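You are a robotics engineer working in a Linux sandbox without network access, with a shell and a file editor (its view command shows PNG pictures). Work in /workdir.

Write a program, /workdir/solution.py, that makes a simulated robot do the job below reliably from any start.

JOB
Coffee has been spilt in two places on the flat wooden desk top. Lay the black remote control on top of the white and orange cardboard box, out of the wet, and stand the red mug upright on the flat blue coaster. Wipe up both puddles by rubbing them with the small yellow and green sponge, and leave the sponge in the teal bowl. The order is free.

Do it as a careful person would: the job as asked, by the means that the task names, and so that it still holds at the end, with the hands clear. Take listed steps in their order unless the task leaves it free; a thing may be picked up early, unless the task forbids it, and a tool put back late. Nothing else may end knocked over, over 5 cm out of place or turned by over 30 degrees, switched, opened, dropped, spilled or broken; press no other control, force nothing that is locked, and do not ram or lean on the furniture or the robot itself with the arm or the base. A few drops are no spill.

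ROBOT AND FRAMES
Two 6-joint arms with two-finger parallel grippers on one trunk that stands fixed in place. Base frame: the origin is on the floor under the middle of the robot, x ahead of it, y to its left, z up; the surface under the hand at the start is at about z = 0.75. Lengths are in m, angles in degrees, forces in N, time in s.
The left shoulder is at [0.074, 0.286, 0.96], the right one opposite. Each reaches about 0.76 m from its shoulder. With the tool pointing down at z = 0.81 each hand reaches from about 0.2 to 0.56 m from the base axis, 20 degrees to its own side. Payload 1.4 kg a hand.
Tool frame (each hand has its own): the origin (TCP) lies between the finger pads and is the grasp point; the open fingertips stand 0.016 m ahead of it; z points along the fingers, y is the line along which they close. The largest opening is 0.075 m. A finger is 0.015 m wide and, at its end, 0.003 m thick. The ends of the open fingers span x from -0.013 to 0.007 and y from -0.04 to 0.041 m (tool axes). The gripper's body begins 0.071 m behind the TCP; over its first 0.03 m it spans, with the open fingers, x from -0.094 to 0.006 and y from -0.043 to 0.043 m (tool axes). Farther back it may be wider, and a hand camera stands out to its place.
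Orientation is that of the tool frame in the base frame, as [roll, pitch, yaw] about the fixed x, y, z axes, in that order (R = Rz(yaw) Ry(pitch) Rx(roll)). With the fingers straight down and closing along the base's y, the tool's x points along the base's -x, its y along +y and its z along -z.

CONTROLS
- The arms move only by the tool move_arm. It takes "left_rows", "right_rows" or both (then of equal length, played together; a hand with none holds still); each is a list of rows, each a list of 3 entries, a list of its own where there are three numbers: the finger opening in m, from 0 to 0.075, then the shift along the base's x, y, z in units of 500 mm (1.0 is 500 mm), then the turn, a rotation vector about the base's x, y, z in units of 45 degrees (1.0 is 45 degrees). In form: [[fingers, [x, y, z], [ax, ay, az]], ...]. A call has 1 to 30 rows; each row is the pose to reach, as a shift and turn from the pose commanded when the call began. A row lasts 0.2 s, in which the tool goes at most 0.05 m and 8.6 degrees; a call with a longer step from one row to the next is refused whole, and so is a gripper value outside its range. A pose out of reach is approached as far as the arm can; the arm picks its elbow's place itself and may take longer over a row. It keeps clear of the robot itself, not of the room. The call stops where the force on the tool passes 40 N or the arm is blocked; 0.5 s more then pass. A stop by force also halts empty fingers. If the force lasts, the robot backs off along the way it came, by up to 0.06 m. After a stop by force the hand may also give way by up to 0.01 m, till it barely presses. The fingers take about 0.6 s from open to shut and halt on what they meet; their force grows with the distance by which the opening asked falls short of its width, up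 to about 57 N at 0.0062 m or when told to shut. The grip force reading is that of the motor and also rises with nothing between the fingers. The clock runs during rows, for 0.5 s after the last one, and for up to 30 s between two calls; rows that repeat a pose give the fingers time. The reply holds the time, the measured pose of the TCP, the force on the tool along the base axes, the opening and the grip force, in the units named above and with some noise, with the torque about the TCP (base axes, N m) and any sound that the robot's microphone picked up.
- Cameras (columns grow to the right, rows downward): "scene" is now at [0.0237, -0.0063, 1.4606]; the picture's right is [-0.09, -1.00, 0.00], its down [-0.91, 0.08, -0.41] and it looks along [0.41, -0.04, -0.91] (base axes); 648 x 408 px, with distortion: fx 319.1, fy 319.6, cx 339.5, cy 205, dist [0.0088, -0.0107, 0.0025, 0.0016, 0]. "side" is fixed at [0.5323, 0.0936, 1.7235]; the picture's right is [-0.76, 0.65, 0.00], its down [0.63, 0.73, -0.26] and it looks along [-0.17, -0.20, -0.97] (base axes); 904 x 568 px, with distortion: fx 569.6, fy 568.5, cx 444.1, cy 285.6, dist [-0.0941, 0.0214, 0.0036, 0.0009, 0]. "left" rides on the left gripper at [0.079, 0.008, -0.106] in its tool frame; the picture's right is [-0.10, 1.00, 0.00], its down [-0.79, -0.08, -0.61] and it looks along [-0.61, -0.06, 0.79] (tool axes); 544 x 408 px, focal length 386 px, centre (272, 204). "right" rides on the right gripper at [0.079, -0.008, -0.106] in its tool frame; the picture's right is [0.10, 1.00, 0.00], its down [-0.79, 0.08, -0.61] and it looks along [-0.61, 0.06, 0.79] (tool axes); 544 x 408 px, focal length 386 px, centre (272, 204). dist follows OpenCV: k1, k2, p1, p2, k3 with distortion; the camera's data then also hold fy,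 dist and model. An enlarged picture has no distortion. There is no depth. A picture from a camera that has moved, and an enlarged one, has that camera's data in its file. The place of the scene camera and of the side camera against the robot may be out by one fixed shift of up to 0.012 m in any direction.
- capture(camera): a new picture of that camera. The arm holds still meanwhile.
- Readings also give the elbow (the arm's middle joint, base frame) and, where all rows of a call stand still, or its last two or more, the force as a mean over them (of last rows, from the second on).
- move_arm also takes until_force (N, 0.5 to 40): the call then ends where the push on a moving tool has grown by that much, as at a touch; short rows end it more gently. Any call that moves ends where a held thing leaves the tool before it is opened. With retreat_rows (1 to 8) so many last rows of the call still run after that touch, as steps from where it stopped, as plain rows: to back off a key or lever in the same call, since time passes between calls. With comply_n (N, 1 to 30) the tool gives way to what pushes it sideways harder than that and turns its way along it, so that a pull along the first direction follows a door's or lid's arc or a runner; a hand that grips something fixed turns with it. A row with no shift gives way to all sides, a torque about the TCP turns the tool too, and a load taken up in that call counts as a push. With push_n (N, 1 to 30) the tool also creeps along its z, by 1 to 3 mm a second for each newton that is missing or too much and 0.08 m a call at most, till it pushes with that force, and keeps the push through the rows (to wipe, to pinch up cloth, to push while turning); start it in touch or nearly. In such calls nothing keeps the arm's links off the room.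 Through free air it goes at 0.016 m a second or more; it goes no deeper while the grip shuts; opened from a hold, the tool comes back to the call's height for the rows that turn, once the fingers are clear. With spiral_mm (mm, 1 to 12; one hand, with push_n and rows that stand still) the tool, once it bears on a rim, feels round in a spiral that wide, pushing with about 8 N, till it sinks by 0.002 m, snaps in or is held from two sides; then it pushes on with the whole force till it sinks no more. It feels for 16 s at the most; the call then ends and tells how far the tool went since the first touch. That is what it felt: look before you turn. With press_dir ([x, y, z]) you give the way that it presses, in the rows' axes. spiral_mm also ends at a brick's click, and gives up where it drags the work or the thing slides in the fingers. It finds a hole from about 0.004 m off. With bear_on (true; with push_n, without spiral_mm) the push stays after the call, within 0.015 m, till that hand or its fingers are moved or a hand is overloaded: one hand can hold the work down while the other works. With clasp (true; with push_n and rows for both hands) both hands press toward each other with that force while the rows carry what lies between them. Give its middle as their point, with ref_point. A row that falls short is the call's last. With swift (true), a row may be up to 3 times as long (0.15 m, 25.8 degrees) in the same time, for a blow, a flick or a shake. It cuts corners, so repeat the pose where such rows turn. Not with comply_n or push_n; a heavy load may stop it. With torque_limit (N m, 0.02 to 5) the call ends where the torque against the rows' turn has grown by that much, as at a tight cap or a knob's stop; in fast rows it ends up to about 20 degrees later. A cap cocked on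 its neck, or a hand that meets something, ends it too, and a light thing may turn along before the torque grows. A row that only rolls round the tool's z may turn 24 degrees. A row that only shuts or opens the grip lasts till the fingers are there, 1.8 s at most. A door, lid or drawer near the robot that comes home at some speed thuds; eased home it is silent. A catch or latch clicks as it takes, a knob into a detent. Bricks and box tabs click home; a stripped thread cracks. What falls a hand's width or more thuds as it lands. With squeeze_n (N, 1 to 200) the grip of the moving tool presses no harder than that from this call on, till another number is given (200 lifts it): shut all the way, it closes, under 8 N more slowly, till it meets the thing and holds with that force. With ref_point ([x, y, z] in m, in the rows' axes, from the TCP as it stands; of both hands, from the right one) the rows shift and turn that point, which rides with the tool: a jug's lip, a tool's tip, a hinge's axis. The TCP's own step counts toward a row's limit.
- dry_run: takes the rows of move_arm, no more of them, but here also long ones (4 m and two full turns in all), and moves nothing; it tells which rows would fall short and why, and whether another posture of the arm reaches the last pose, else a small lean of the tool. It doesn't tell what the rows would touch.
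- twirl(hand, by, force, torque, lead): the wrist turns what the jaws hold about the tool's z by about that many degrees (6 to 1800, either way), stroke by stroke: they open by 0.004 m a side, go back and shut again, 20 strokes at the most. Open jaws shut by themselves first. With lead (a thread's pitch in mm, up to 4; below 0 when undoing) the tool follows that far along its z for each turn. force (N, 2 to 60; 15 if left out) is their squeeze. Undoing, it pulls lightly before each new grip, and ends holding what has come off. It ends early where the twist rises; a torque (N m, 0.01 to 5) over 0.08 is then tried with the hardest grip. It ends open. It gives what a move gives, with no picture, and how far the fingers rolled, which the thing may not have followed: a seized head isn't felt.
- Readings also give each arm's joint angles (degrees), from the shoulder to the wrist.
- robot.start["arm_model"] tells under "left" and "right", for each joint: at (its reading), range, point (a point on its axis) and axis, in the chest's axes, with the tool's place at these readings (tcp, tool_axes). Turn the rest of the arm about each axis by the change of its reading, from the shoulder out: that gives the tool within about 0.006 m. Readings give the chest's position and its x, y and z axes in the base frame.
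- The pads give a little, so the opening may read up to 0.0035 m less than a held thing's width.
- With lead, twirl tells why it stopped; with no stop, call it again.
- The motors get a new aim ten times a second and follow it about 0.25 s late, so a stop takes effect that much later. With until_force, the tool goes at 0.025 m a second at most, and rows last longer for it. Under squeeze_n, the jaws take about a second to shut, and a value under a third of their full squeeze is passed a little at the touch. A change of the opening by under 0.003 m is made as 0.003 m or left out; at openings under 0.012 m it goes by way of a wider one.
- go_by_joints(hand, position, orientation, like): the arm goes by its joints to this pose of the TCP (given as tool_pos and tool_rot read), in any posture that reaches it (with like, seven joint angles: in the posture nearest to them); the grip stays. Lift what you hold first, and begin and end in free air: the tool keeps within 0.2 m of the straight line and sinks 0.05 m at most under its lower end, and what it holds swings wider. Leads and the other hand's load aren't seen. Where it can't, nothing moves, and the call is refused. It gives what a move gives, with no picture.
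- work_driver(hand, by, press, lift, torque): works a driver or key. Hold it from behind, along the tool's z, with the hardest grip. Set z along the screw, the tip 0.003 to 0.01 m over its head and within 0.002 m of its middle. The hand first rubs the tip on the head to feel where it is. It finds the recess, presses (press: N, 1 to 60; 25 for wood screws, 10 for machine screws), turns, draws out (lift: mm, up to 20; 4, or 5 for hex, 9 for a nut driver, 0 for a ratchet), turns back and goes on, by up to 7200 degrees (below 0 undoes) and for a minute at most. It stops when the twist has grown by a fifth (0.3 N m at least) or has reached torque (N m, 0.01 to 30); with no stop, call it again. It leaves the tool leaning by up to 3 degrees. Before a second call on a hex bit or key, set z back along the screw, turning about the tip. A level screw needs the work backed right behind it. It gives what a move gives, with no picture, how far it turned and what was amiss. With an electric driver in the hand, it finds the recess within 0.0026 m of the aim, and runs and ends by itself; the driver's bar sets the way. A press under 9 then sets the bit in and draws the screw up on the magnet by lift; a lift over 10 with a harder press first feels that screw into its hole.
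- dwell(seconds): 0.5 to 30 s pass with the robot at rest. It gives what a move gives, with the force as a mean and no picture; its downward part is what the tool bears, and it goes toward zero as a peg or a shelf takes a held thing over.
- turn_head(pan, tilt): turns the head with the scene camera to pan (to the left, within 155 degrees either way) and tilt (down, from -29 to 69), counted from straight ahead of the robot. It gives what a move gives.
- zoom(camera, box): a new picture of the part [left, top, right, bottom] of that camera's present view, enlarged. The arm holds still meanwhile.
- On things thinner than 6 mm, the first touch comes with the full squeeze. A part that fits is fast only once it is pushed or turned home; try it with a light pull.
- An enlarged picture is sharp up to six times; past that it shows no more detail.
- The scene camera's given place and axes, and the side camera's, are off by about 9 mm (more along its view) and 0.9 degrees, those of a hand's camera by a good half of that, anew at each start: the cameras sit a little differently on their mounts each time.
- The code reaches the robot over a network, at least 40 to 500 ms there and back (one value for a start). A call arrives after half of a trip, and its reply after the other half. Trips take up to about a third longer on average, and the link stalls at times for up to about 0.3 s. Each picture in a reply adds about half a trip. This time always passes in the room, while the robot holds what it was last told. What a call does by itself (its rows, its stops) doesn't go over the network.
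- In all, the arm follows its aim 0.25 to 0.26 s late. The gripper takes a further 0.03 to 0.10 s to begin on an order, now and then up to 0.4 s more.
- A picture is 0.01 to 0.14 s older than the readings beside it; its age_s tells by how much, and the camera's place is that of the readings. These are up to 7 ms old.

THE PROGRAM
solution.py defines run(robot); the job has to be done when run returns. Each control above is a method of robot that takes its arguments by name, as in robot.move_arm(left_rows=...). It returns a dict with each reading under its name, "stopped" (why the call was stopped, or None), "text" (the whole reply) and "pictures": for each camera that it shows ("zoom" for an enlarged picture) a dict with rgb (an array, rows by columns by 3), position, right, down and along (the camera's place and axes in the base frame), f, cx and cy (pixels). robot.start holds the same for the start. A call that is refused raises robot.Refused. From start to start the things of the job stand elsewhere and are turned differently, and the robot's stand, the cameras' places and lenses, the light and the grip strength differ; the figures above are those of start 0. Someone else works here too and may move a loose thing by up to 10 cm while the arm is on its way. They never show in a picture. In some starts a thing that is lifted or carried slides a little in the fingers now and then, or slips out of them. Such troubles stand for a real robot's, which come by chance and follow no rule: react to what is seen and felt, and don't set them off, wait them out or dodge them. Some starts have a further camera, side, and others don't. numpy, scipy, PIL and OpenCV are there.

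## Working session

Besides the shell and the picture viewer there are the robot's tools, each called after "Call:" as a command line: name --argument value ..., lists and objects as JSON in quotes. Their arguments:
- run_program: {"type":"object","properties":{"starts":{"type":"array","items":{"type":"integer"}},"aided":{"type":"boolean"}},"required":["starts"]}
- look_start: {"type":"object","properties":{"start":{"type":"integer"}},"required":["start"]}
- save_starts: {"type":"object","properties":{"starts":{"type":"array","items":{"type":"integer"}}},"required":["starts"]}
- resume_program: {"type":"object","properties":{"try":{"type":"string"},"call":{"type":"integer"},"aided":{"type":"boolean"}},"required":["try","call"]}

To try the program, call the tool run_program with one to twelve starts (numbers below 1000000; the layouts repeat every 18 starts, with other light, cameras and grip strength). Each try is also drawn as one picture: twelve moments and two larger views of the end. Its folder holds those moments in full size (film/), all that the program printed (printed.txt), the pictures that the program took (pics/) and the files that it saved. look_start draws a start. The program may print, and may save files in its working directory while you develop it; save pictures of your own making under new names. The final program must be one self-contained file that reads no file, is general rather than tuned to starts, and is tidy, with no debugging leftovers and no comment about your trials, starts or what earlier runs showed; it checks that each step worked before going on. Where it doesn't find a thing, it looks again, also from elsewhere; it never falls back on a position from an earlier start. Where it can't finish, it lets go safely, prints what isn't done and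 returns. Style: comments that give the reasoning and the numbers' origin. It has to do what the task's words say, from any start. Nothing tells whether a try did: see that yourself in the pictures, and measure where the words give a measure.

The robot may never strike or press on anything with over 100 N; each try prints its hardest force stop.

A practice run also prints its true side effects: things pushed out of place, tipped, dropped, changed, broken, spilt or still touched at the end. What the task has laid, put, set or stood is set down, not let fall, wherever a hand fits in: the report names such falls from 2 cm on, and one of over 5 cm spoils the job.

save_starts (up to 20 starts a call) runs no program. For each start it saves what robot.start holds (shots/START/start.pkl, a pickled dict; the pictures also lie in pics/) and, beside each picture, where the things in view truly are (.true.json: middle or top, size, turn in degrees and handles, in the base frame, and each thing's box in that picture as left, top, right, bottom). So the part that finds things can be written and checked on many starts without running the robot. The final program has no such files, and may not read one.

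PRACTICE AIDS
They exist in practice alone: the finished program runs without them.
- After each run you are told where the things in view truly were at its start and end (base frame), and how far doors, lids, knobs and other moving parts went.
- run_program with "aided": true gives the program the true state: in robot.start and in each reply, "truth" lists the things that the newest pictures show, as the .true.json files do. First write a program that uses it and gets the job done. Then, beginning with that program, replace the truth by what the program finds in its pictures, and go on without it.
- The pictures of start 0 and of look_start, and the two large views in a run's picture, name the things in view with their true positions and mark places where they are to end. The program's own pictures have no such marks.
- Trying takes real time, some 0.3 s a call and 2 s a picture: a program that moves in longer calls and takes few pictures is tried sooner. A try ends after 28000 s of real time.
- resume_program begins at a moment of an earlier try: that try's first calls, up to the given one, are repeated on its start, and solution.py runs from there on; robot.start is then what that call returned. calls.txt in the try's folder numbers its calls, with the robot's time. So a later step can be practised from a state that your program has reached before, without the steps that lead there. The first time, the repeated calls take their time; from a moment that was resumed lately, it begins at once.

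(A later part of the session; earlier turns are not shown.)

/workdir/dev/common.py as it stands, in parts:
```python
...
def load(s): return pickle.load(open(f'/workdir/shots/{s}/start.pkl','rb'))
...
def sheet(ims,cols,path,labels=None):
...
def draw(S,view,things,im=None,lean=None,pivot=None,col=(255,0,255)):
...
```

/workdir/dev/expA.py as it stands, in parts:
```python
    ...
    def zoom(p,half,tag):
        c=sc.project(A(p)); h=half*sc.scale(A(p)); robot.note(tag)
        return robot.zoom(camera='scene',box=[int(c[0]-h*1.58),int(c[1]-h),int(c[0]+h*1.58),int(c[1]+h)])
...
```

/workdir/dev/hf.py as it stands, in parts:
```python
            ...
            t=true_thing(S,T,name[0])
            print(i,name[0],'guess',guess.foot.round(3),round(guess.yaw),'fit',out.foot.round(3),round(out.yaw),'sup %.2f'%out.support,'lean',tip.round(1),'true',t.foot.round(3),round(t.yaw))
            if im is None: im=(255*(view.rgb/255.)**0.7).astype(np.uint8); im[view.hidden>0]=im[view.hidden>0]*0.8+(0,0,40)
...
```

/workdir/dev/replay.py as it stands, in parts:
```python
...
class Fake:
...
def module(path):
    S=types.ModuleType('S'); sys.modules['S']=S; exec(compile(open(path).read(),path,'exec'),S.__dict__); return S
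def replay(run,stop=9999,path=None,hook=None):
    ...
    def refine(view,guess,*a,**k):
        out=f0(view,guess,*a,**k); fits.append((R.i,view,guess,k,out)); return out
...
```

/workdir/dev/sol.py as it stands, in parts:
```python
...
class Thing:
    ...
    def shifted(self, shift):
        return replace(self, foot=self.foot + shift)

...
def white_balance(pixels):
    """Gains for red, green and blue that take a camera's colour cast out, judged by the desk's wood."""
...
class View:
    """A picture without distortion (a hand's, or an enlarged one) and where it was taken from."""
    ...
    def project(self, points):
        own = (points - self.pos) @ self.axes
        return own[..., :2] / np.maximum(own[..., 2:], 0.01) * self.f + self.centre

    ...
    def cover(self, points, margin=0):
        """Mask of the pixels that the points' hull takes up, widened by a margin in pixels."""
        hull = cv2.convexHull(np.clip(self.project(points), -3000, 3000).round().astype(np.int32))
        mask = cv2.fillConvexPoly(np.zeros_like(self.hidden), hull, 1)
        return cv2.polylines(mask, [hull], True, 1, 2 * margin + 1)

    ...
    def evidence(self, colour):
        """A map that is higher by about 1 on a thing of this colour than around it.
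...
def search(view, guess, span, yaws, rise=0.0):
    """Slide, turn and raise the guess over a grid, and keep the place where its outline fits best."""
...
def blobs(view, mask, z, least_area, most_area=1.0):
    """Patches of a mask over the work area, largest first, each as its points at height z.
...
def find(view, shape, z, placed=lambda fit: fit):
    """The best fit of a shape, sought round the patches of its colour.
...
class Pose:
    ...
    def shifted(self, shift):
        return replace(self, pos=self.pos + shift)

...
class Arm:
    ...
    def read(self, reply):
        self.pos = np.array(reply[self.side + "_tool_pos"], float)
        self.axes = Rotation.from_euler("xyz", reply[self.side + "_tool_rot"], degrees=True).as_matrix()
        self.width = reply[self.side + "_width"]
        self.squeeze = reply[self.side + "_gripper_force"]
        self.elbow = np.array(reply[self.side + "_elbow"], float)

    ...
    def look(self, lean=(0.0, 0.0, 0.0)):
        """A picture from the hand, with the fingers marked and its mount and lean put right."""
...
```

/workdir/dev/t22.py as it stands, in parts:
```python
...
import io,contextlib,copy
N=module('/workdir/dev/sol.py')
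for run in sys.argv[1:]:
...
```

View /workdir/dev/a.png

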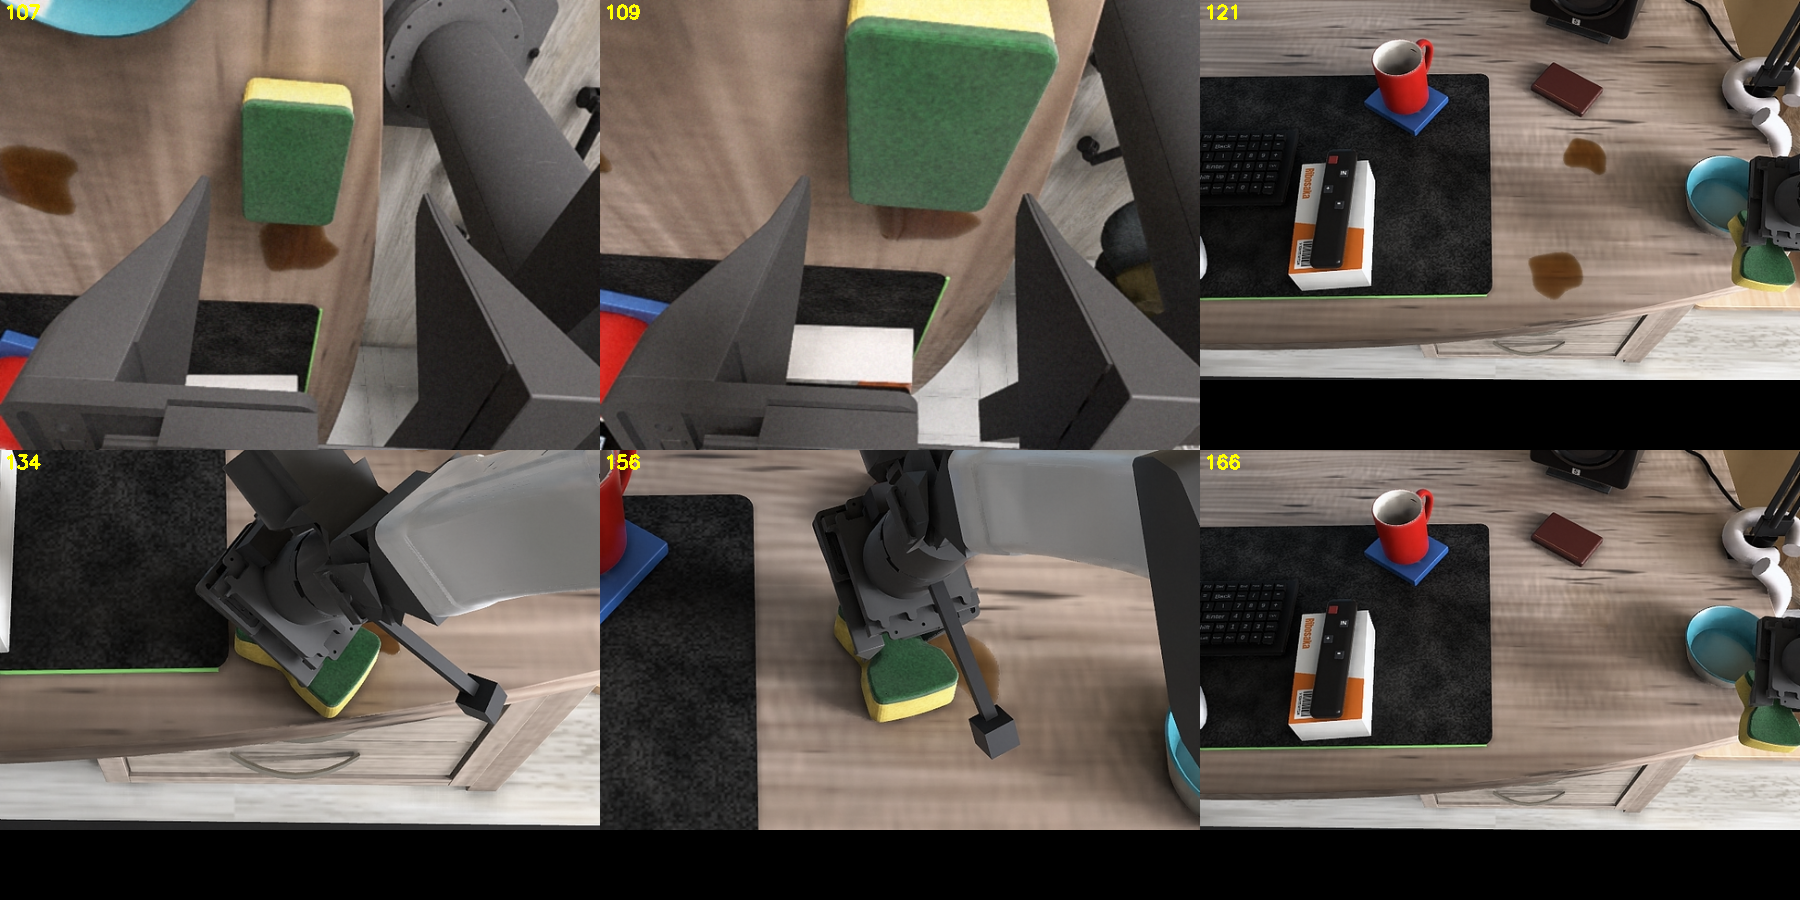

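```bash
cd /workdir/dev; cat > skew.py <<'E'
import sys; from common import *
def wrap(a,p): return (a+p/2)%p-p/2
for run in sys.argv[1:]:
    L=pickle.load(open(f'/workdir/runs/{run}/log.pkl','rb')); out=[]; held=False; hist=[]; after=[]
    for i,(n,k,r) in enumerate(L):
        if n!='move_arm' or 'right_rows' not in k: continue
        T={t['name']:t for t in r.get('truth') or []}
        if 'sponge' not in T: continue
        t=T['sponge']; c=np.array(t['corners']); 
        R=Rot.from_euler('xyz',r['right_tool_rot'],degrees=True).as_matrix(); h=np.degrees(np.arctan2(R[1,1],R[0,1]))-90
        e=[c[1,:2]-c[0,:2],c[2,:2]-c[1,:2]]; e=max(e,key=np.linalg.norm); sk=wrap(np.degrees(np.arctan2(e[1],e[0]))-h,180)
        op=k['right_rows'][-1][0]
        if op<0.06: held=True; hist.append((i,sk))
        elif held:
            b=T.get('food bowl'); 
            after.append((round(sk),int(t['centre'][2]*1000), None if b is None else int(1000*np.hypot(*(np.array(t['centre'][:2])-b['centre'][:2])))))
    if hist: print(run,'skew first %.0f max %.0f last %.0f'%(hist[0][1],max(abs(s) for _,s in hist),hist[-1][1]),after[:4])
    if len(sys.argv)==2: print([(i,round(s)) for i,s in hist])
E
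python skew.py 019_start206; python skew.py $(ls ../runs | grep -E '^01[3-9]') 2>&1 | tail -70; python - <<'E'
import pickle
L=pickle.load(open('/workdir/runs/019_start206/log.pkl','rb'))
for i in (189,192,193,194):
    print([t for t in L[i][2]['truth'] if t['name'] in('sponge','food bowl')])
E
```

```text
019_start206 skew first 1 max 2 last -0 [(1, 777, 3), (-2, 797, 6), (60, 791, 22), (-89, 791, 22)]
[(117, 1), (118, 1), (119, 1), (120, 1), (122, 1), (123, 1), (124, 1), (125, 2), (126, 1), (127, 1), (128, 1), (129, 1), (130, 2), (131, 1), (132, 2), (133, 1), (135, 1), (136, 1), (137, 0), (138, 1), (139, 0), (140, 1), (141, 0), (142, 1), (143, 0), (144, 0), (145, 1), (146, 1), (147, 2), (148, 1), (149, 1), (150, 1), (151, 1), (152, 1), (153, 0), (154, 1), (155, 1), (157, 1), (158, 1), (159, 0), (160, 0), (161, 0), (162, 0), (163, 1), (164, 1), (165, 1), (170, 0), (172, 0), (173, 0), (174, 0), (175, 0), (176, 0), (177, 0), (178, 0), (179, 0), (180, 0), (181, 0), (182, 1), (183, 1), (184, 0), (185, 0), (186, 1), (187, 1), (188, 1), (189, 1), (191, 0)]
013_start19 skew first -3 max 4 last -3 [(-1, 783, 2), (-7, 780, 1), (-7, 780, 1), (40, 780, 1)]
013_start20 skew first -0 max 2 last 1 [(-1, 779, 2), (-5, 779, 1), (-5, 779, 1), (30, 779, 1)]
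013_start23 skew first -2 max 3 last -3 [(-1, 776, 0), (-1, 776, 0), (-1, 776, 0), (45, 776, 0)]
013_start24 skew first -4 max 5 last -4 [(-3, 778, 3), (-10, 781, 1), (-11, 781, 1), (28, 781, 1)]
013_start25 skew first 1 max 3 last 1 [(1, 778, 2), (1, 778, 2), (1, 778, 2), (47, 778, 2)]
013_start26 skew first 2 max 3 last 1 [(2, 779, 3), (-1, 780, 2), (-1, 780, 2), (31, 780, 2)]
013_start28 skew first -5 max 8 last -7 [(-5, 782, 4), (-4, 781, 1), (-5, 781, 1), (44, 781, 1)]
013_start29 skew first -1 max 3 last -0 [(-1, 780, 6), (-19, 794, 8), (-27, 781, 4), (13, 781, 4)]
013_start30 skew first -1 max 2 last -2 [(-3, 777, 0), (-3, 777, 0), (-3, 777, 0), (42, 777, 0)]
013_start31 skew first -4 max 5 last -5 [(0, 787, 9), (0, 787, 9), (0, 787, 9), (42, 787, 9)]
013_start32 skew first -1 max 15 last -11 [(-8, 806, 40), (-10, 807, 43), (-10, 807, 43), (44, 802, 29)]
013_start33 skew first 1 max 2 last -0 [(2, 778, 2), (2, 778, 2), (2, 778, 2), (43, 778, 2)]
014_start19 skew first -2 max 4 last -3 [(-2, 781, 1), (-4, 780, 1), (-4, 780, 1), (43, 780, 1)]
014_start24 skew first -4 max 4 last -3 [(-2, 777, 2), (-3, 777, 2), (-3, 777, 2), (35, 777, 2)]
014_start29 skew first -0 max 3 last -1 [(3, 782, 6), (-18, 793, 7), (-25, 782, 5), (15, 782, 5)]
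014_start30 skew first -1 max 1 last 0 [(-2, 781, 1), (-2, 781, 1), (-2, 781, 1), (43, 781, 1)]
014_start32 skew first -2 max 4 last -4 [(-3, 776, 2), (-3, 776, 2), (-3, 776, 2), (35, 776, 2)]
014_start36 skew first 0 max 1 last -0 [(1, 780, 2), (-12, 784, 2), (-13, 783, 2), (24, 783, 2)]
014_start39 skew first 3 max 5 last 2 [(2, 775, 2), (2, 775, 2), (2, 775, 2), (53, 775, 2)]
014_start45 skew first 1 max 2 last -0 [(-1, 782, 1), (-8, 780, 2), (-8, 780, 2), (42, 780, 2)]
014_start52 skew first -1 max 2 last -2 [(-3, 781, 3), (3, 781, 0), (3, 781, 0), (46, 781, 0)]
014_start53 skew first 2 max 4 last 2 [(1, 777, 1), (1, 778, 1), (1, 778, 1), (40, 778, 1)]
014_start57 skew first 2 max 4 last 4 [(1, 780, 2), (-2, 779, 0), (-2, 779, 0), (49, 779, 0)]
015_start21 skew first 2 max 5 last 2 [(3, 775, 1), (3, 775, 1), (3, 775, 1), (54, 775, 1)]
015_start23 skew first -2 max 4 last -4 [(-1, 774, 1), (-1, 774, 1), (-1, 774, 1), (44, 774, 1)]
015_start24 skew first -4 max 6 last -6 [(-3, 773, 1), (-2, 773, 1), (-2, 773, 1), (35, 773, 1)]
015_start27 skew first 0 max 2 last -0 [(-2, 777, 0), (-1, 777, 0), (-1, 777, 0), (48, 777, 0)]
015_start29 skew first -0 max 3 last -2 [(0, 778, 4), (-13, 789, 6), (-21, 782, 4), (18, 782, 4)]
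015_start34 skew first -1 max 2 last -1 [(1, 776, 1), (1, 776, 1), (2, 776, 1), (45, 776, 1)]
015_start38 skew first -0 max 2 last -1 [(-1, 775, 1), (-2, 775, 1), (-2, 775, 1), (33, 775, 1)]
015_start40 skew first 4 max 5 last 2 [(8, 777, 2), (3, 782, 0), (1, 783, 4), (33, 783, 4)]
015_start41 skew first -2 max 4 last -4 [(-3, 776, 1), (-3, 776, 1), (-3, 776, 1), (42, 776, 1)]
015_start43 skew first 0 max 2 last -1 [(0, 766, 203), (0, 766, 203), (37, 766, 203), (0, 766, 203)]
015_start52 skew first -2 max 4 last -3 [(-3, 775, 3), (-3, 776, 2), (-3, 776, 2), (41, 776, 2)]
Traceback (most recent call last):
  File "/workdir/dev/skew.py", line 4, in <module>
    L=pickle.load(open(f'/workdir/runs/{run}/log.pkl','rb')); out=[]; held=False; hist=[]; after=[]
                  ~~~~^^^^^^^^^^^^^^^^^^^^^^^^^^^^^^^^^^^^^
FileNotFoundError: [Errno 2] No such file or directory: '/workdir/runs/016_start43/log.pkl'
[{'name': 'sponge', 'centre': [0.438, -0.351, 0.772], 'corners': [[0.481, -0.379, 0.758], [0.477, -0.319, 0.774], [0.395, -0.323, 0.781], [0.396, -0.384, 0.775]], 'top_z': 0.794}, {'name': 'food bowl', 'centre': [0.438, -0.357, 0.771], 'size': [0.132, 0.129, 0.041], 'yaw': -81.0, 'tilt': 0, 'foot_top_z': [0.75, 0.791]}]
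[{'name': 'sponge', 'centre': [0.437, -0.354, 0.777], 'corners': [[0.485, -0.382, 0.781], [0.479, -0.321, 0.779], [0.393, -0.326, 0.773], [0.395, -0.389, 0.786]], 'top_z': 0.8}, {'name': 'food bowl', 'centre': [0.438, -0.357, 0.771], 'size': [0.132, 0.129, 0.041], 'yaw': -81.0, 'tilt': 0, 'foot_top_z': [0.75, 0.791]}]
[{'name': 'sponge', 'centre': [0.432, -0.356, 0.797], 'corners': [[0.476, -0.388, 0.786], [0.477, -0.324, 0.801], [0.388, -0.324, 0.807], [0.387, -0.387, 0.791]], 'top_z': 0.819}, {'name': 'food bowl', 'centre': [0.438, -0.357, 0.771], 'size': [0.132, 0.129, 0.041], 'yaw': -81.0, 'tilt': 0, 'foot_top_z': [0.75, 0.791]}]
[{'name': 'sponge', 'centre': [0.417, -0.365, 0.791], 'corners': [[0.464, -0.34, 0.777], [0.413, -0.31, 0.787], [0.37, -0.391, 0.805], [0.421, -0.421, 0.796]], 'top_z': 0.829}, {'name': 'food bowl', 'centre': [0.438, -0.357, 0.771], 'size': [0.132, 0.129, 0.041], 'yaw': -81.0, 'tilt': 0, 'foot_top_z': [0.75, 0.791]}]
```

```bash
cd /workdir; tail -14 runs/019_start206/calls.txt | cut -c1-250; cd dev; python skew.py $(ls ../runs | grep -E '^019') 2>&1 | tail -20; cat ../runs/016_start43/solution.py | head -40
```

```text
183 273.6 s move_arm
184 274.6 s move_arm
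185 275.6 s move_arm
186 276.6 s move_arm
187 277.7 s move_arm
188 278.7 s move_arm
189 279.7 s move_arm
190 280.0 s zoom
191 282.9 s move_arm
192 284.7 s move_arm
193 286.3 s move_arm
194 287.8 s move_arm
195 290.6 s move_arm
196 290.9 s zoom
019_start201 skew first 2 max 5 last 2 [(2, 774, 1), (2, 774, 1), (2, 774, 1), (53, 774, 1)]
019_start204 skew first -4 max 5 last -5 [(-3, 775, 0), (-3, 775, 0), (-3, 775, 0), (35, 775, 0)]
019_start205 skew first -1 max 5 last -1 [(0, 779, 1), (0, 779, 1), (0, 779, 1), (46, 779, 1)]
019_start206 skew first 1 max 2 last -0 [(1, 777, 3), (-2, 797, 6), (60, 791, 22), (-89, 791, 22)]
019_start208 skew first -6 max 8 last -7 [(-7, 776, 2), (-7, 776, 2), (-7, 776, 2), (43, 776, 2)]
019_start209 skew first 0 max 4 last -3 [(4, 779, 6), (-12, 790, 8), (-13, 779, 1), (26, 779, 1)]
019_start211 skew first -2 max 4 last -3 [(-2, 778, 1), (-1, 778, 1), (-1, 778, 1), (42, 778, 1)]
019_start212 skew first -2 max 4 last -4 [(-4, 777, 2), (-4, 777, 2), (-3, 777, 2), (35, 777, 2)]
019_start215 skew first 2 max 3 last -0 [(1, 773, 1), (1, 773, 1), (1, 773, 1), (40, 773, 1)]
019_start217 skew first -2 max 3 last -3 [(-3, 778, 3), (-7, 780, 1), (-7, 780, 1), (39, 780, 1)]
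019_start225 skew first 0 max 2 last -1 [(-1, 776, 0), (-1, 776, 0), (-1, 776, 0), (48, 776, 0)]
019_start46 skew first -5 max 8 last -8 [(-7, 776, 1), (-7, 776, 1), (-7, 776, 1), (43, 776, 1)]
"""Tidy the desk: mug onto the coaster, remote onto the box, wipe up, sponge into the bowl."""
import itertools
import re
from collections import Counter
from dataclasses import dataclass, replace

import cv2
import numpy as np
from scipy.ndimage import map_coordinates
from scipy.optimize import least_squares
from scipy.spatial.transform import Rotation

UP = np.array([0.0, 0.0, 1.0])
DESK_Z = 0.75                  # top of the desk
MAT_Z = 0.753                  # top of the black desk mat
WORK_X = (0.18, 0.82)          # the part of the desk where the things of the job are sought
WORK_Y = (-0.50, 0.45)
OPEN = 0.075                   # widest opening of the fingers


class Setback(Exception):
    """A step did not work out; the hand is put in order and the desk looked over again."""


def turn(vector):
    """Rotation matrix for a rotation vector in degrees."""
    return Rotation.from_rotvec(vector, degrees=True).as_matrix()


def turn_between(start, end):
    """Rotation vector (degrees, base axes) that takes one orientation to another."""
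    return Rotation.from_matrix(end @ start.T).as_rotvec(degrees=True)


def along(yaw):
    """Level unit vector that points to the given yaw."""
    return np.array([np.cos(np.radians(yaw)), np.sin(np.radians(yaw)), 0.0])


def bearing(vector):
```

```bash
cd /workdir; cp solution.py dev/solution_dev_old.py; cat > solution.py <<'E'
import numpy as np, cv2
def run(robot):
    ims=[]
    def show(r,tag):
        T={t['name']:t for t in r.get('truth') or []}
        print(tag,r['right_tool_pos'],r['right_width'],T.get('sponge',{}).get('centre'),T.get('sponge',{}).get('corners'))
    def pics():
        a=robot.capture(camera='right')['pictures']['right']['rgb']
        b=robot.zoom(camera='side',box=[0,0,904,568])['pictures']['zoom'] if False else None
        ims.append(a)
    pics()
    r=robot.move_arm(right_rows=[[0.075,[0,0,0],[0,0,0]]]*2); show(r,'open'); pics()
    r=robot.dwell(seconds=2); show(r,'dwell'); pics()
    for k in range(6):
        r=robot.move_arm(right_rows=[[0.075,[-0.0025/0.5,0,0.0075/0.5],[0,0,0]]]); show(r,k); pics()
    cv2.imwrite('sheet.png',np.vstack([np.hstack(ims[i:i+3]) for i in (0,3,6)])[...,::-1])
E
```

```text
(no output)
```

Call:
resume_program --try "019_start206" --call 191 --aided true

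```text
start 206: the program ran to its end; ended at 298 s after 17 calls; force stops 0; side effects: sponge is still touched; picture: runs/020_start206/film.png
truly, at the start (base frame, m): remote control middle [0.49, -0.05, 0.76], turned -90.0 degrees; thermal box middle [0.387, 0.21, 0.783], turned -175.0 degrees; mug middle [0.391, 0.049, 0.8], turned -34.0 degrees; printed coaster middle [0.63, 0.135, 0.76], turned 55.0 degrees; sponge middle [0.34, -0.21, 0.766]; food bowl middle [0.438, -0.357, 0.771], turned -81.0 degrees; remote control dimmer key middle [0.485, -0.059, 0.771], slid to -0.0 (shut 0.0, open 0.002); remote control brighter key middle [0.51, -0.041, 0.771], slid to -0.0 (shut 0.0, open 0.002); remote control input key middle [0.535, -0.059, 0.771], slid to -0.0 (shut 0.0, open 0.002); black keyboard mute key middle [0.45, 0.322, 0.774], slid to -0.0 (shut 0.0, open 0.004); remote control power key middle [0.558, -0.041, 0.771], slid to -0.0 (shut 0.0, open 0.002); black keyboard number pad enter key middle [0.469, 0.322, 0.774], slid to -0.0 (shut 0.0, open 0.004); black keyboard number pad dot key middle [0.45, 0.341, 0.774], slid to -0.0 (shut 0.0, open 0.004); black keyboard calc key middle [0.488, 0.323, 0.774], slid to -0.0 (shut 0.0, open 0.004); black keyboard number pad three key middle [0.469, 0.341, 0.774], slid to -0.0 (shut 0.0, open 0.004); black keyboard number pad zero key middle [0.449, 0.36, 0.774], slid to -0.0 (shut 0.0, open 0.004)
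truly, at the end (base frame, m): remote control middle [0.394, 0.202, 0.823], turned -88.0 degrees; thermal box middle [0.387, 0.21, 0.783], turned -175.0 degrees; mug middle [0.647, 0.124, 0.814], turned -34.0 degrees; printed coaster middle [0.63, 0.135, 0.76], turned 56.0 degrees; sponge middle [0.432, -0.356, 0.795]; food bowl middle [0.438, -0.357, 0.771], turned -81.0 degrees; knotted sock middle [0.563, -0.477, 0.696]; gamepad right stick middle [0.352, 0.448, 0.799], turned to -0.0 degrees (shut -20.0, open 20.0); gamepad left stick middle [0.343, 0.491, 0.799], turned to -0.0 degrees (shut -20.0, open 20.0); gamepad two key middle [0.375, 0.424, 0.79], slid to -0.0 (shut 0.0, open 0.002); boom swivel middle [0.65, -0.465, 0.806], turned to -0.0 degrees (shut -20.0, open 75.0); gamepad one key middle [0.38, 0.439, 0.79], slid to -0.0 (shut 0.0, open 0.002); gamepad pause key middle [0.374, 0.475, 0.791], slid to -0.0 (shut 0.0, open 0.002); knotted sock middle [0.649, -0.461, 0.78]; gamepad middle [0.341, 0.469, 0.773], turned -78.0 degrees; gamepad cross key middle [0.36, 0.518, 0.791], slid to -0.0 (shut 0.0, open 0.002)
truly, parts that move: remote control dimmer key slides from 0 (shut) to 2 (open) mm: -0 at the start, -0 to -0 on the way, -0 at the end; remote control brighter key slides from 0 (shut) to 2 (open) mm: -0 at the start, -0 to -0 on the way, -0 at the end; remote control input key slides from 0 (shut) to 2 (open) mm: -0 at the start, -0 to -0 on the way, -0 at the end; black keyboard mute key slides from 0 (shut) to 4 (open) mm: -0 at the start, -0 to -0 on the way, -0 at the end; remote control power key slides from 0 (shut) to 2 (open) mm: -0 at the start, -0 to -0 on the way, -0 at the end; black keyboard number pad enter key slides from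 0 (shut) to 4 (open) mm: -0 at the start, -0 to -0 on the way, -0 at the end; black keyboard number pad dot key slides from 0 (shut) to 4 (open) mm: -0 at the start, -0 to -0 on the way, -0 at the end; black keyboard calc key slides from 0 (shut) to 4 (open) mm: -0 at the start, -0 to -0 on the way, -0 at the end
open [0.4434, -0.3533, 0.7847] 0.075 [0.437, -0.354, 0.777] [[0.485, -0.382, 0.781], [0.479, -0.321, 0.779], [0.393, -0.326, 0.772], [0.395, -0.389, 0.786]]
dwell [0.4434, -0.3533, 0.7846] 0.075 [0.437, -0.354, 0.777] [[0.485, -0.382, 0.781], [0.479, -0.321, 0.779], [0.393, -0.326, 0.772], [0.395, -0.389, 0.786]]
0 [0.44, -0.3528, 0.784] 0.075 [0.437, -0.354, 0.776] [[0.484, -0.382, 0.781], [0.479, -0.321, 0.779], [0.391, -0.328, 0.785], [0.395, -0.389, 0.786]]
1 [0.4387, -0.3528, 0.7908] 0.075 [0.437, -0.354, 0.778] [[0.485, -0.382, 0.783], [0.481, -0.322, 0.79], [0.391, -0.328, 0.786], [0.395, -0.389, 0.79]]
2 [0.4361, -0.3525, 0.7989] 0.075 [0.437, -0.354, 0.78] [[0.484, -0.382, 0.787], [0.481, -0.322, 0.79], [0.391, -0.327, 0.786], [0.394, -0.387, 0.783]]
3 [0.4347, -0.3526, 0.8065] 0.075 [0.437, -0.355, 0.784] [[0.483, -0.383, 0.795], [0.482, -0.324, 0.79], [0.393, -0.324, 0.798], [0.391, -0.386, 0.777]]
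4 [0.4324, -0.3523, 0.814] 0.075 [0.435, -0.355, 0.789] [[0.479, -0.388, 0.778], [0.481, -0.325, 0.794], [0.392, -0.323, 0.799], [0.389, -0.386, 0.783]]
5 [0.4295, -0.3517, 0.821] 0.075 [0.432, -0.356, 0.795] [[0.476, -0.388, 0.785], [0.478, -0.324, 0.8], [0.388, -0.323, 0.803], [0.387, -0.387, 0.789]]
```

View /workdir/runs/020_start206/sheet.png

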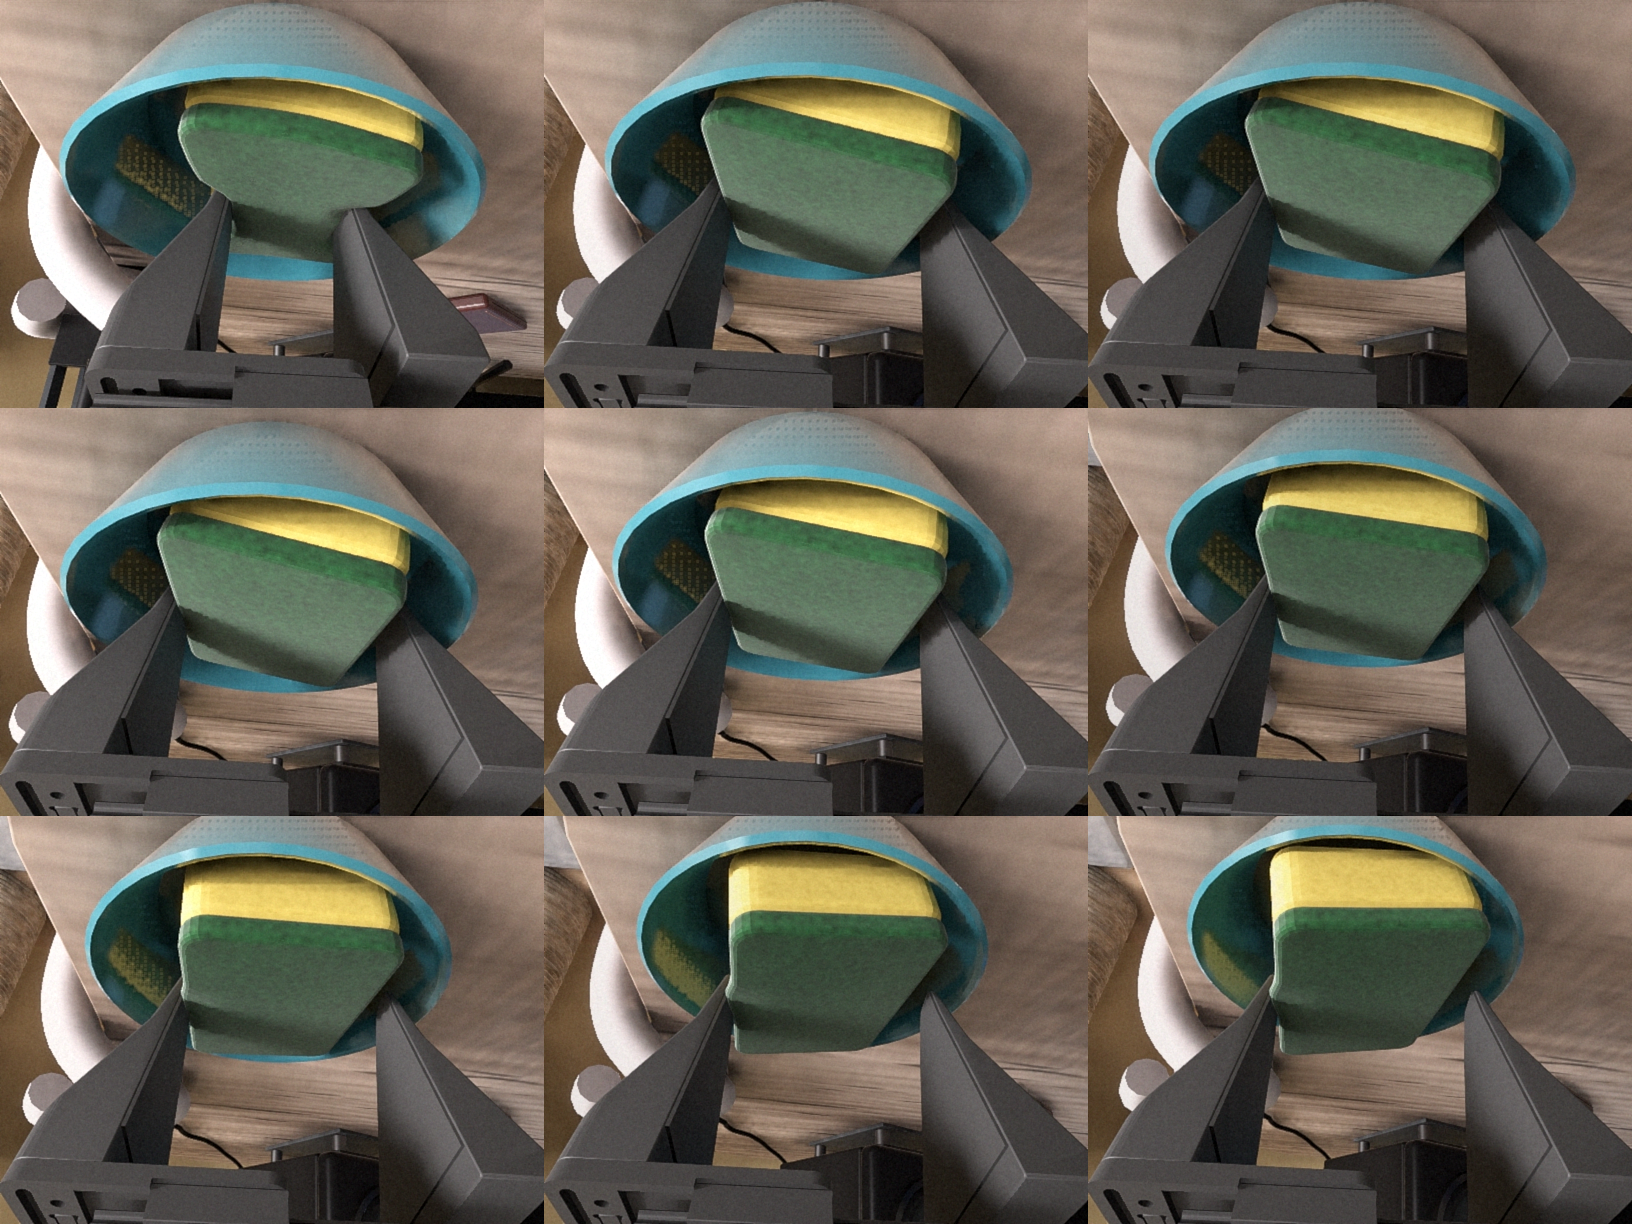

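```bash
cd /workdir; cat dev/edit.py; ls runs/020_start206 runs/020_start206/pics; cat > dev/t30.py <<'E'
from replay import *
import io,contextlib
with contextlib.redirect_stdout(io.StringIO()): S,L,job,fits=replay('019_start206',stop=190)
arm=job.right
ims=[]
for f in sorted(glob.glob('/workdir/runs/020_start206/pics/*_right.png'))[-9:][:3]:
    p=json.load(open(f[:-3]+'json')); p['rgb']=cv2.imread(f)[...,::-1].copy()
    arm.take=lambda: S.View(p,arm.gains)
    arm.read(L[192][2] if ims else L[191][2])
    view=arm.look()
    b=job.desk.things['bowl'].shifted(arm.offset)
    g=S.search(view,b,0.016,[0.],0.012)
    t,lean=S.refine(view,g,slack=.01,rise=.008,lean=3.0,pivot=arm.pos)
    print(b.foot-arm.pos,g.foot-arm.pos,t.foot-arm.pos,lean,t.support)
    ims.append(draw(S,view,[t],lean=lean,pivot=arm.pos))
sheet(ims,3,'a.png')
E
cd dev; python t30.py
```

```text
def sub(path,old,new,count=1):
    path='/workdir/src/'+path
    s=open(path).read(); assert s.count(old)>=1,(path,old); open(path,'w').write(s.replace(old,new,count))
def between(path,start,end,new):
    path='/workdir/src/'+path
    s=open(path).read(); a=s.index(start); b=s.index(end,a) if end else len(s); open(path,'w').write(s[:a]+new+s[b:])
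runs/020_start206:
calls.txt
film
film.png
pics
printed.txt
sheet.png
solution.py

runs/020_start206/pics:
227_right.json
227_right.png
229_right.json
229_right.png
231_right.json
231_right.png
233_right.json
233_right.png
235_right.json
235_right.png
237_right.json
237_right.png
239_right.json
239_right.png
241_right.json
241_right.png
243_right.json
243_right.png
[-0.0033  0.0018 -0.0307] [-0.0033 -0.0062 -0.0307] [-0.0015 -0.0064 -0.0315] [-0.5281  2.6433  0.    ] 0.8404255319148937
[-0.0035  0.0026 -0.0314] [-0.0035 -0.0054 -0.0314] [-0.0017 -0.0056 -0.0319] [-0.4087  2.5837  0.    ] 0.8829787234042553
[-0.0035  0.0026 -0.0314] [-0.0035 -0.0054 -0.0314] [-0.0016 -0.0056 -0.0319] [-0.4081  2.597   0.    ] 0.8723404255319149
```

```bash
cd /workdir; cat > solution.py <<'E'
import numpy as np, cv2
def run(robot):
    def show(r,tag):
        T={t['name']:t for t in r.get('truth') or []}
        print(tag,r['right_tool_pos'],r['right_width'],T.get('sponge',{}).get('centre'),T.get('food bowl',{}).get('centre'))
        return np.array(r['right_tool_pos'])
    def go(d): return robot.move_arm(right_rows=[[0.075,(np.array(d)/0.5).tolist(),[0,0,0]]])
    p0=show(robot.move_arm(right_rows=[[0.075,[0,0,0],[0,0,0]]]*2),'open')
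    want=p0+(0,-0.0056,0)
    p=show(go((0,-0.0056,0)),'side')
    p=show(go((want-p)*(0,1,0)),'side')
    show(robot.move_arm(right_rows=[[0.075,[-0.015/0.5*k/4,0,0.045/0.5*k/4],[0,0,0]] for k in (1,2,3,4)]),'up')
    show(go((0,0,0.04)),'up')
E
```

```text
(no output)
```

Call:
resume_program --try "019_start206" --call 191 --aided true

```text
start 206: the program ran to its end; ended at 290 s after 5 calls; force stops 0; side effects: none; picture: runs/021_start206/film.png
truly, at the start (base frame, m): remote control middle [0.49, -0.05, 0.76], turned -90.0 degrees; thermal box middle [0.387, 0.21, 0.783], turned -175.0 degrees; mug middle [0.391, 0.049, 0.8], turned -34.0 degrees; printed coaster middle [0.63, 0.135, 0.76], turned 55.0 degrees; sponge middle [0.34, -0.21, 0.766]; food bowl middle [0.438, -0.357, 0.771], turned -81.0 degrees; remote control dimmer key middle [0.485, -0.059, 0.771], slid to -0.0 (shut 0.0, open 0.002); remote control brighter key middle [0.51, -0.041, 0.771], slid to -0.0 (shut 0.0, open 0.002); remote control input key middle [0.535, -0.059, 0.771], slid to -0.0 (shut 0.0, open 0.002); black keyboard mute key middle [0.45, 0.322, 0.774], slid to -0.0 (shut 0.0, open 0.004); remote control power key middle [0.558, -0.041, 0.771], slid to -0.0 (shut 0.0, open 0.002); black keyboard number pad enter key middle [0.469, 0.322, 0.774], slid to -0.0 (shut 0.0, open 0.004); black keyboard number pad dot key middle [0.45, 0.341, 0.774], slid to -0.0 (shut 0.0, open 0.004); black keyboard calc key middle [0.488, 0.323, 0.774], slid to -0.0 (shut 0.0, open 0.004); black keyboard number pad three key middle [0.469, 0.341, 0.774], slid to -0.0 (shut 0.0, open 0.004); black keyboard number pad zero key middle [0.449, 0.36, 0.774],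 slid to -0.0 (shut 0.0, open 0.004)
truly, at the end (base frame, m): remote control middle [0.394, 0.202, 0.823], turned -88.0 degrees; thermal box middle [0.387, 0.21, 0.783], turned -175.0 degrees; mug middle [0.647, 0.124, 0.814], turned -34.0 degrees; printed coaster middle [0.63, 0.135, 0.76], turned 56.0 degrees; sponge middle [0.437, -0.354, 0.777]; food bowl middle [0.438, -0.357, 0.771], turned -81.0 degrees; gamepad right stick middle [0.352, 0.448, 0.799], turned to -0.0 degrees (shut -20.0, open 20.0); gamepad left stick middle [0.343, 0.491, 0.799], turned to -0.0 degrees (shut -20.0, open 20.0); knotted sock middle [0.563, -0.477, 0.696]; gamepad two key middle [0.375, 0.424, 0.79], slid to -0.0 (shut 0.0, open 0.002); gamepad one key middle [0.38, 0.439, 0.79], slid to -0.0 (shut 0.0, open 0.002); gamepad pause key middle [0.374, 0.475, 0.791], slid to -0.0 (shut 0.0, open 0.002); boom swivel middle [0.65, -0.465, 0.806], turned to -0.0 degrees (shut -20.0, open 75.0); gamepad middle [0.341, 0.469, 0.773], turned -78.0 degrees; gamepad cross key middle [0.36, 0.518, 0.791], slid to -0.0 (shut 0.0, open 0.002); knotted sock middle [0.649, -0.461, 0.78]
truly, parts that move: remote control dimmer key slides from 0 (shut) to 2 (open) mm: -0 at the start, -0 to -0 on the way, -0 at the end; remote control brighter key slides from 0 (shut) to 2 (open) mm: -0 at the start, -0 to -0 on the way, -0 at the end; remote control input key slides from 0 (shut) to 2 (open) mm: -0 at the start, -0 to -0 on the way, -0 at the end; black keyboard mute key slides from 0 (shut) to 4 (open) mm: -0 at the start, -0 to -0 on the way, -0 at the end; remote control power key slides from 0 (shut) to 2 (open) mm: -0 at the start, -0 to -0 on the way, -0 at the end; black keyboard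 number pad enter key slides from 0 (shut) to 4 (open) mm: -0 at the start, -0 to -0 on the way, -0 at the end; black keyboard number pad dot key slides from 0 (shut) to 4 (open) mm: -0 at the start, -0 to -0 on the way, -0 at the end; black keyboard calc key slides from 0 (shut) to 4 (open) mm: -0 at the start, -0 to -0 on the way, -0 at the end
open [0.4433, -0.3532, 0.7847] 0.075 [0.437, -0.354, 0.777] [0.438, -0.357, 0.771]
side [0.4415, -0.3561, 0.7811] 0.075 [0.437, -0.354, 0.777] [0.438, -0.357, 0.771]
side [0.4411, -0.3591, 0.7811] 0.075 [0.437, -0.354, 0.777] [0.438, -0.357, 0.771]
up [0.4288, -0.36, 0.8218] 0.075 [0.437, -0.354, 0.777] [0.438, -0.357, 0.771]
up [0.4243, -0.3593, 0.8582] 0.075 [0.437, -0.354, 0.777] [0.438, -0.357, 0.771]
```

```bash
cd /workdir/dev; cat > t31.py <<'E'
from common import *
from replay import module
import sys
N=module('/workdir/dev/sol.py'); ims=[];lab=[]
for run in sys.argv[1:]:
    try: L=pickle.load(open(f'/workdir/runs/{run}/log.pkl','rb'))
    except Exception: continue
    p=[r for n,k,r in L if n=='zoom']
    whole=N.View([r for n,k,r in L if n=='capture' and k['camera']=='scene'][0]['pictures']['scene'])
    ahead = whole.cover(np.array([(x, y, .75) for x in (0.3, 0.75) for y in (-0.25, 0.1)]))
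    g=N.white_balance(whole.rgb[ahead>0])
    v=N.View(p[-1]['pictures']['zoom'],g)
    b=N.find(v,N.BOWL,.75); b=N.refine(v,b,rise=0.02)[0]
    for patch in N.blobs(v,v.evidence('foam'),b.top,2.5e-3):
        d=np.linalg.norm(patch[:,:2]-b.foot[:2],axis=1)
        print(run,'sup %.2f'%b.support,'mean',((patch.mean(0)-b.foot)[:2]*1000).round(),'max %.0f p97 %.0f  out %.3f'%(d.max()*1000,np.percentile(d,97)*1000,(d>0.066).mean()))
    c=v.project(b.foot+[0,0,.03]).astype(int); c=np.clip(c,80,v.size-80)
    ims.append(cv2.resize(v.rgb[c[1]-80:c[1]+80,c[0]-80:c[0]+80],(240,240))); lab.append(run[:3]+run[9:])
sheet(ims,8,'a.png',lab)
E
python t31.py $(ls ../runs | grep -E '^01[359]')
```

```text
013_start19 sup 0.70 mean [ 1. -0.] max 59 p97 51  out 0.000
013_start20 sup 0.11 mean [-117.    7.] max 168 p97 164  out 0.996
013_start23 sup 0.78 mean [-2.  3.] max 61 p97 52  out 0.000
013_start24 sup 0.60 mean [-3. -5.] max 64 p97 58  out 0.000
013_start25 sup 0.73 mean [ 0. -1.] max 62 p97 52  out 0.000
013_start26 sup 0.23 mean [-76.  93.] max 174 p97 166  out 0.999
013_start28 sup 0.85 mean [ 3. -4.] max 64 p97 54  out 0.000
013_start29 sup 0.58 mean [-2.  4.] max 65 p97 56  out 0.000
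013_start30 sup 0.12 mean [-118.   -6.] max 171 p97 166  out 1.000
013_start31 sup 0.69 mean [ -6. -10.] max 63 p97 57  out 0.000
013_start33 sup 0.82 mean [-1.  2.] max 60 p97 52  out 0.000
015_start21 sup 0.13 mean [-101.   63.] max 177 p97 167  out 0.997
015_start23 sup 0.12 mean [-115.  -17.] max 169 p97 163  out 0.996
015_start24 sup 0.11 mean [-116.    6.] max 166 p97 162  out 0.996
015_start29 sup 0.60 mean [-4. -1.] max 65 p97 58  out 0.000
015_start34 sup 0.11 mean [-115.  -19.] max 171 p97 166  out 0.996
015_start38 sup 0.11 mean [-119.    7.] max 173 p97 168  out 0.996
015_start40 sup 0.57 mean [ 4. -7.] max 69 p97 61  out 0.002
015_start41 sup 0.82 mean [-3. -4.] max 64 p97 57  out 0.000
015_start43 sup 0.84 mean [-3.  3.] max 59 p97 52  out 0.000
015_start46 sup 0.89 mean [-177.   90.] max 252 p97 246  out 1.000
015_start52 sup 0.72 mean [-2.  0.] max 61 p97 53  out 0.000
019_start201 sup 0.90 mean [-6.  2.] max 62 p97 57  out 0.000
019_start204 sup 0.12 mean [-66.  94.] max 171 p97 160  out 0.993
019_start205 sup 0.78 mean [ 2. -1.] max 59 p97 50  out 0.000
019_start206 sup 0.63 mean [-18.  -7.] max 71 p97 62  out 0.009
019_start208 sup 0.82 mean [-1. -0.] max 64 p97 55  out 0.000
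019_start209 sup 0.62 mean [ 3. -3.] max 64 p97 58  out 0.000
019_start211 sup 0.88 mean [-1. -2.] max 61 p97 53  out 0.000
019_start212 sup 0.75 mean [-2. -2.] max 62 p97 55  out 0.000
019_start215 sup 0.11 mean [-83.  83.] max 173 p97 164  out 0.994
019_start217 sup 0.81 mean [-6.  0.] max 61 p97 55  out 0.000
019_start225 sup 0.10 mean [-116.  -16.] max 167 p97 162  out 0.998
019_start46 sup 0.12 mean [-113.  -19.] max 164 p97 160  out 0.996
```

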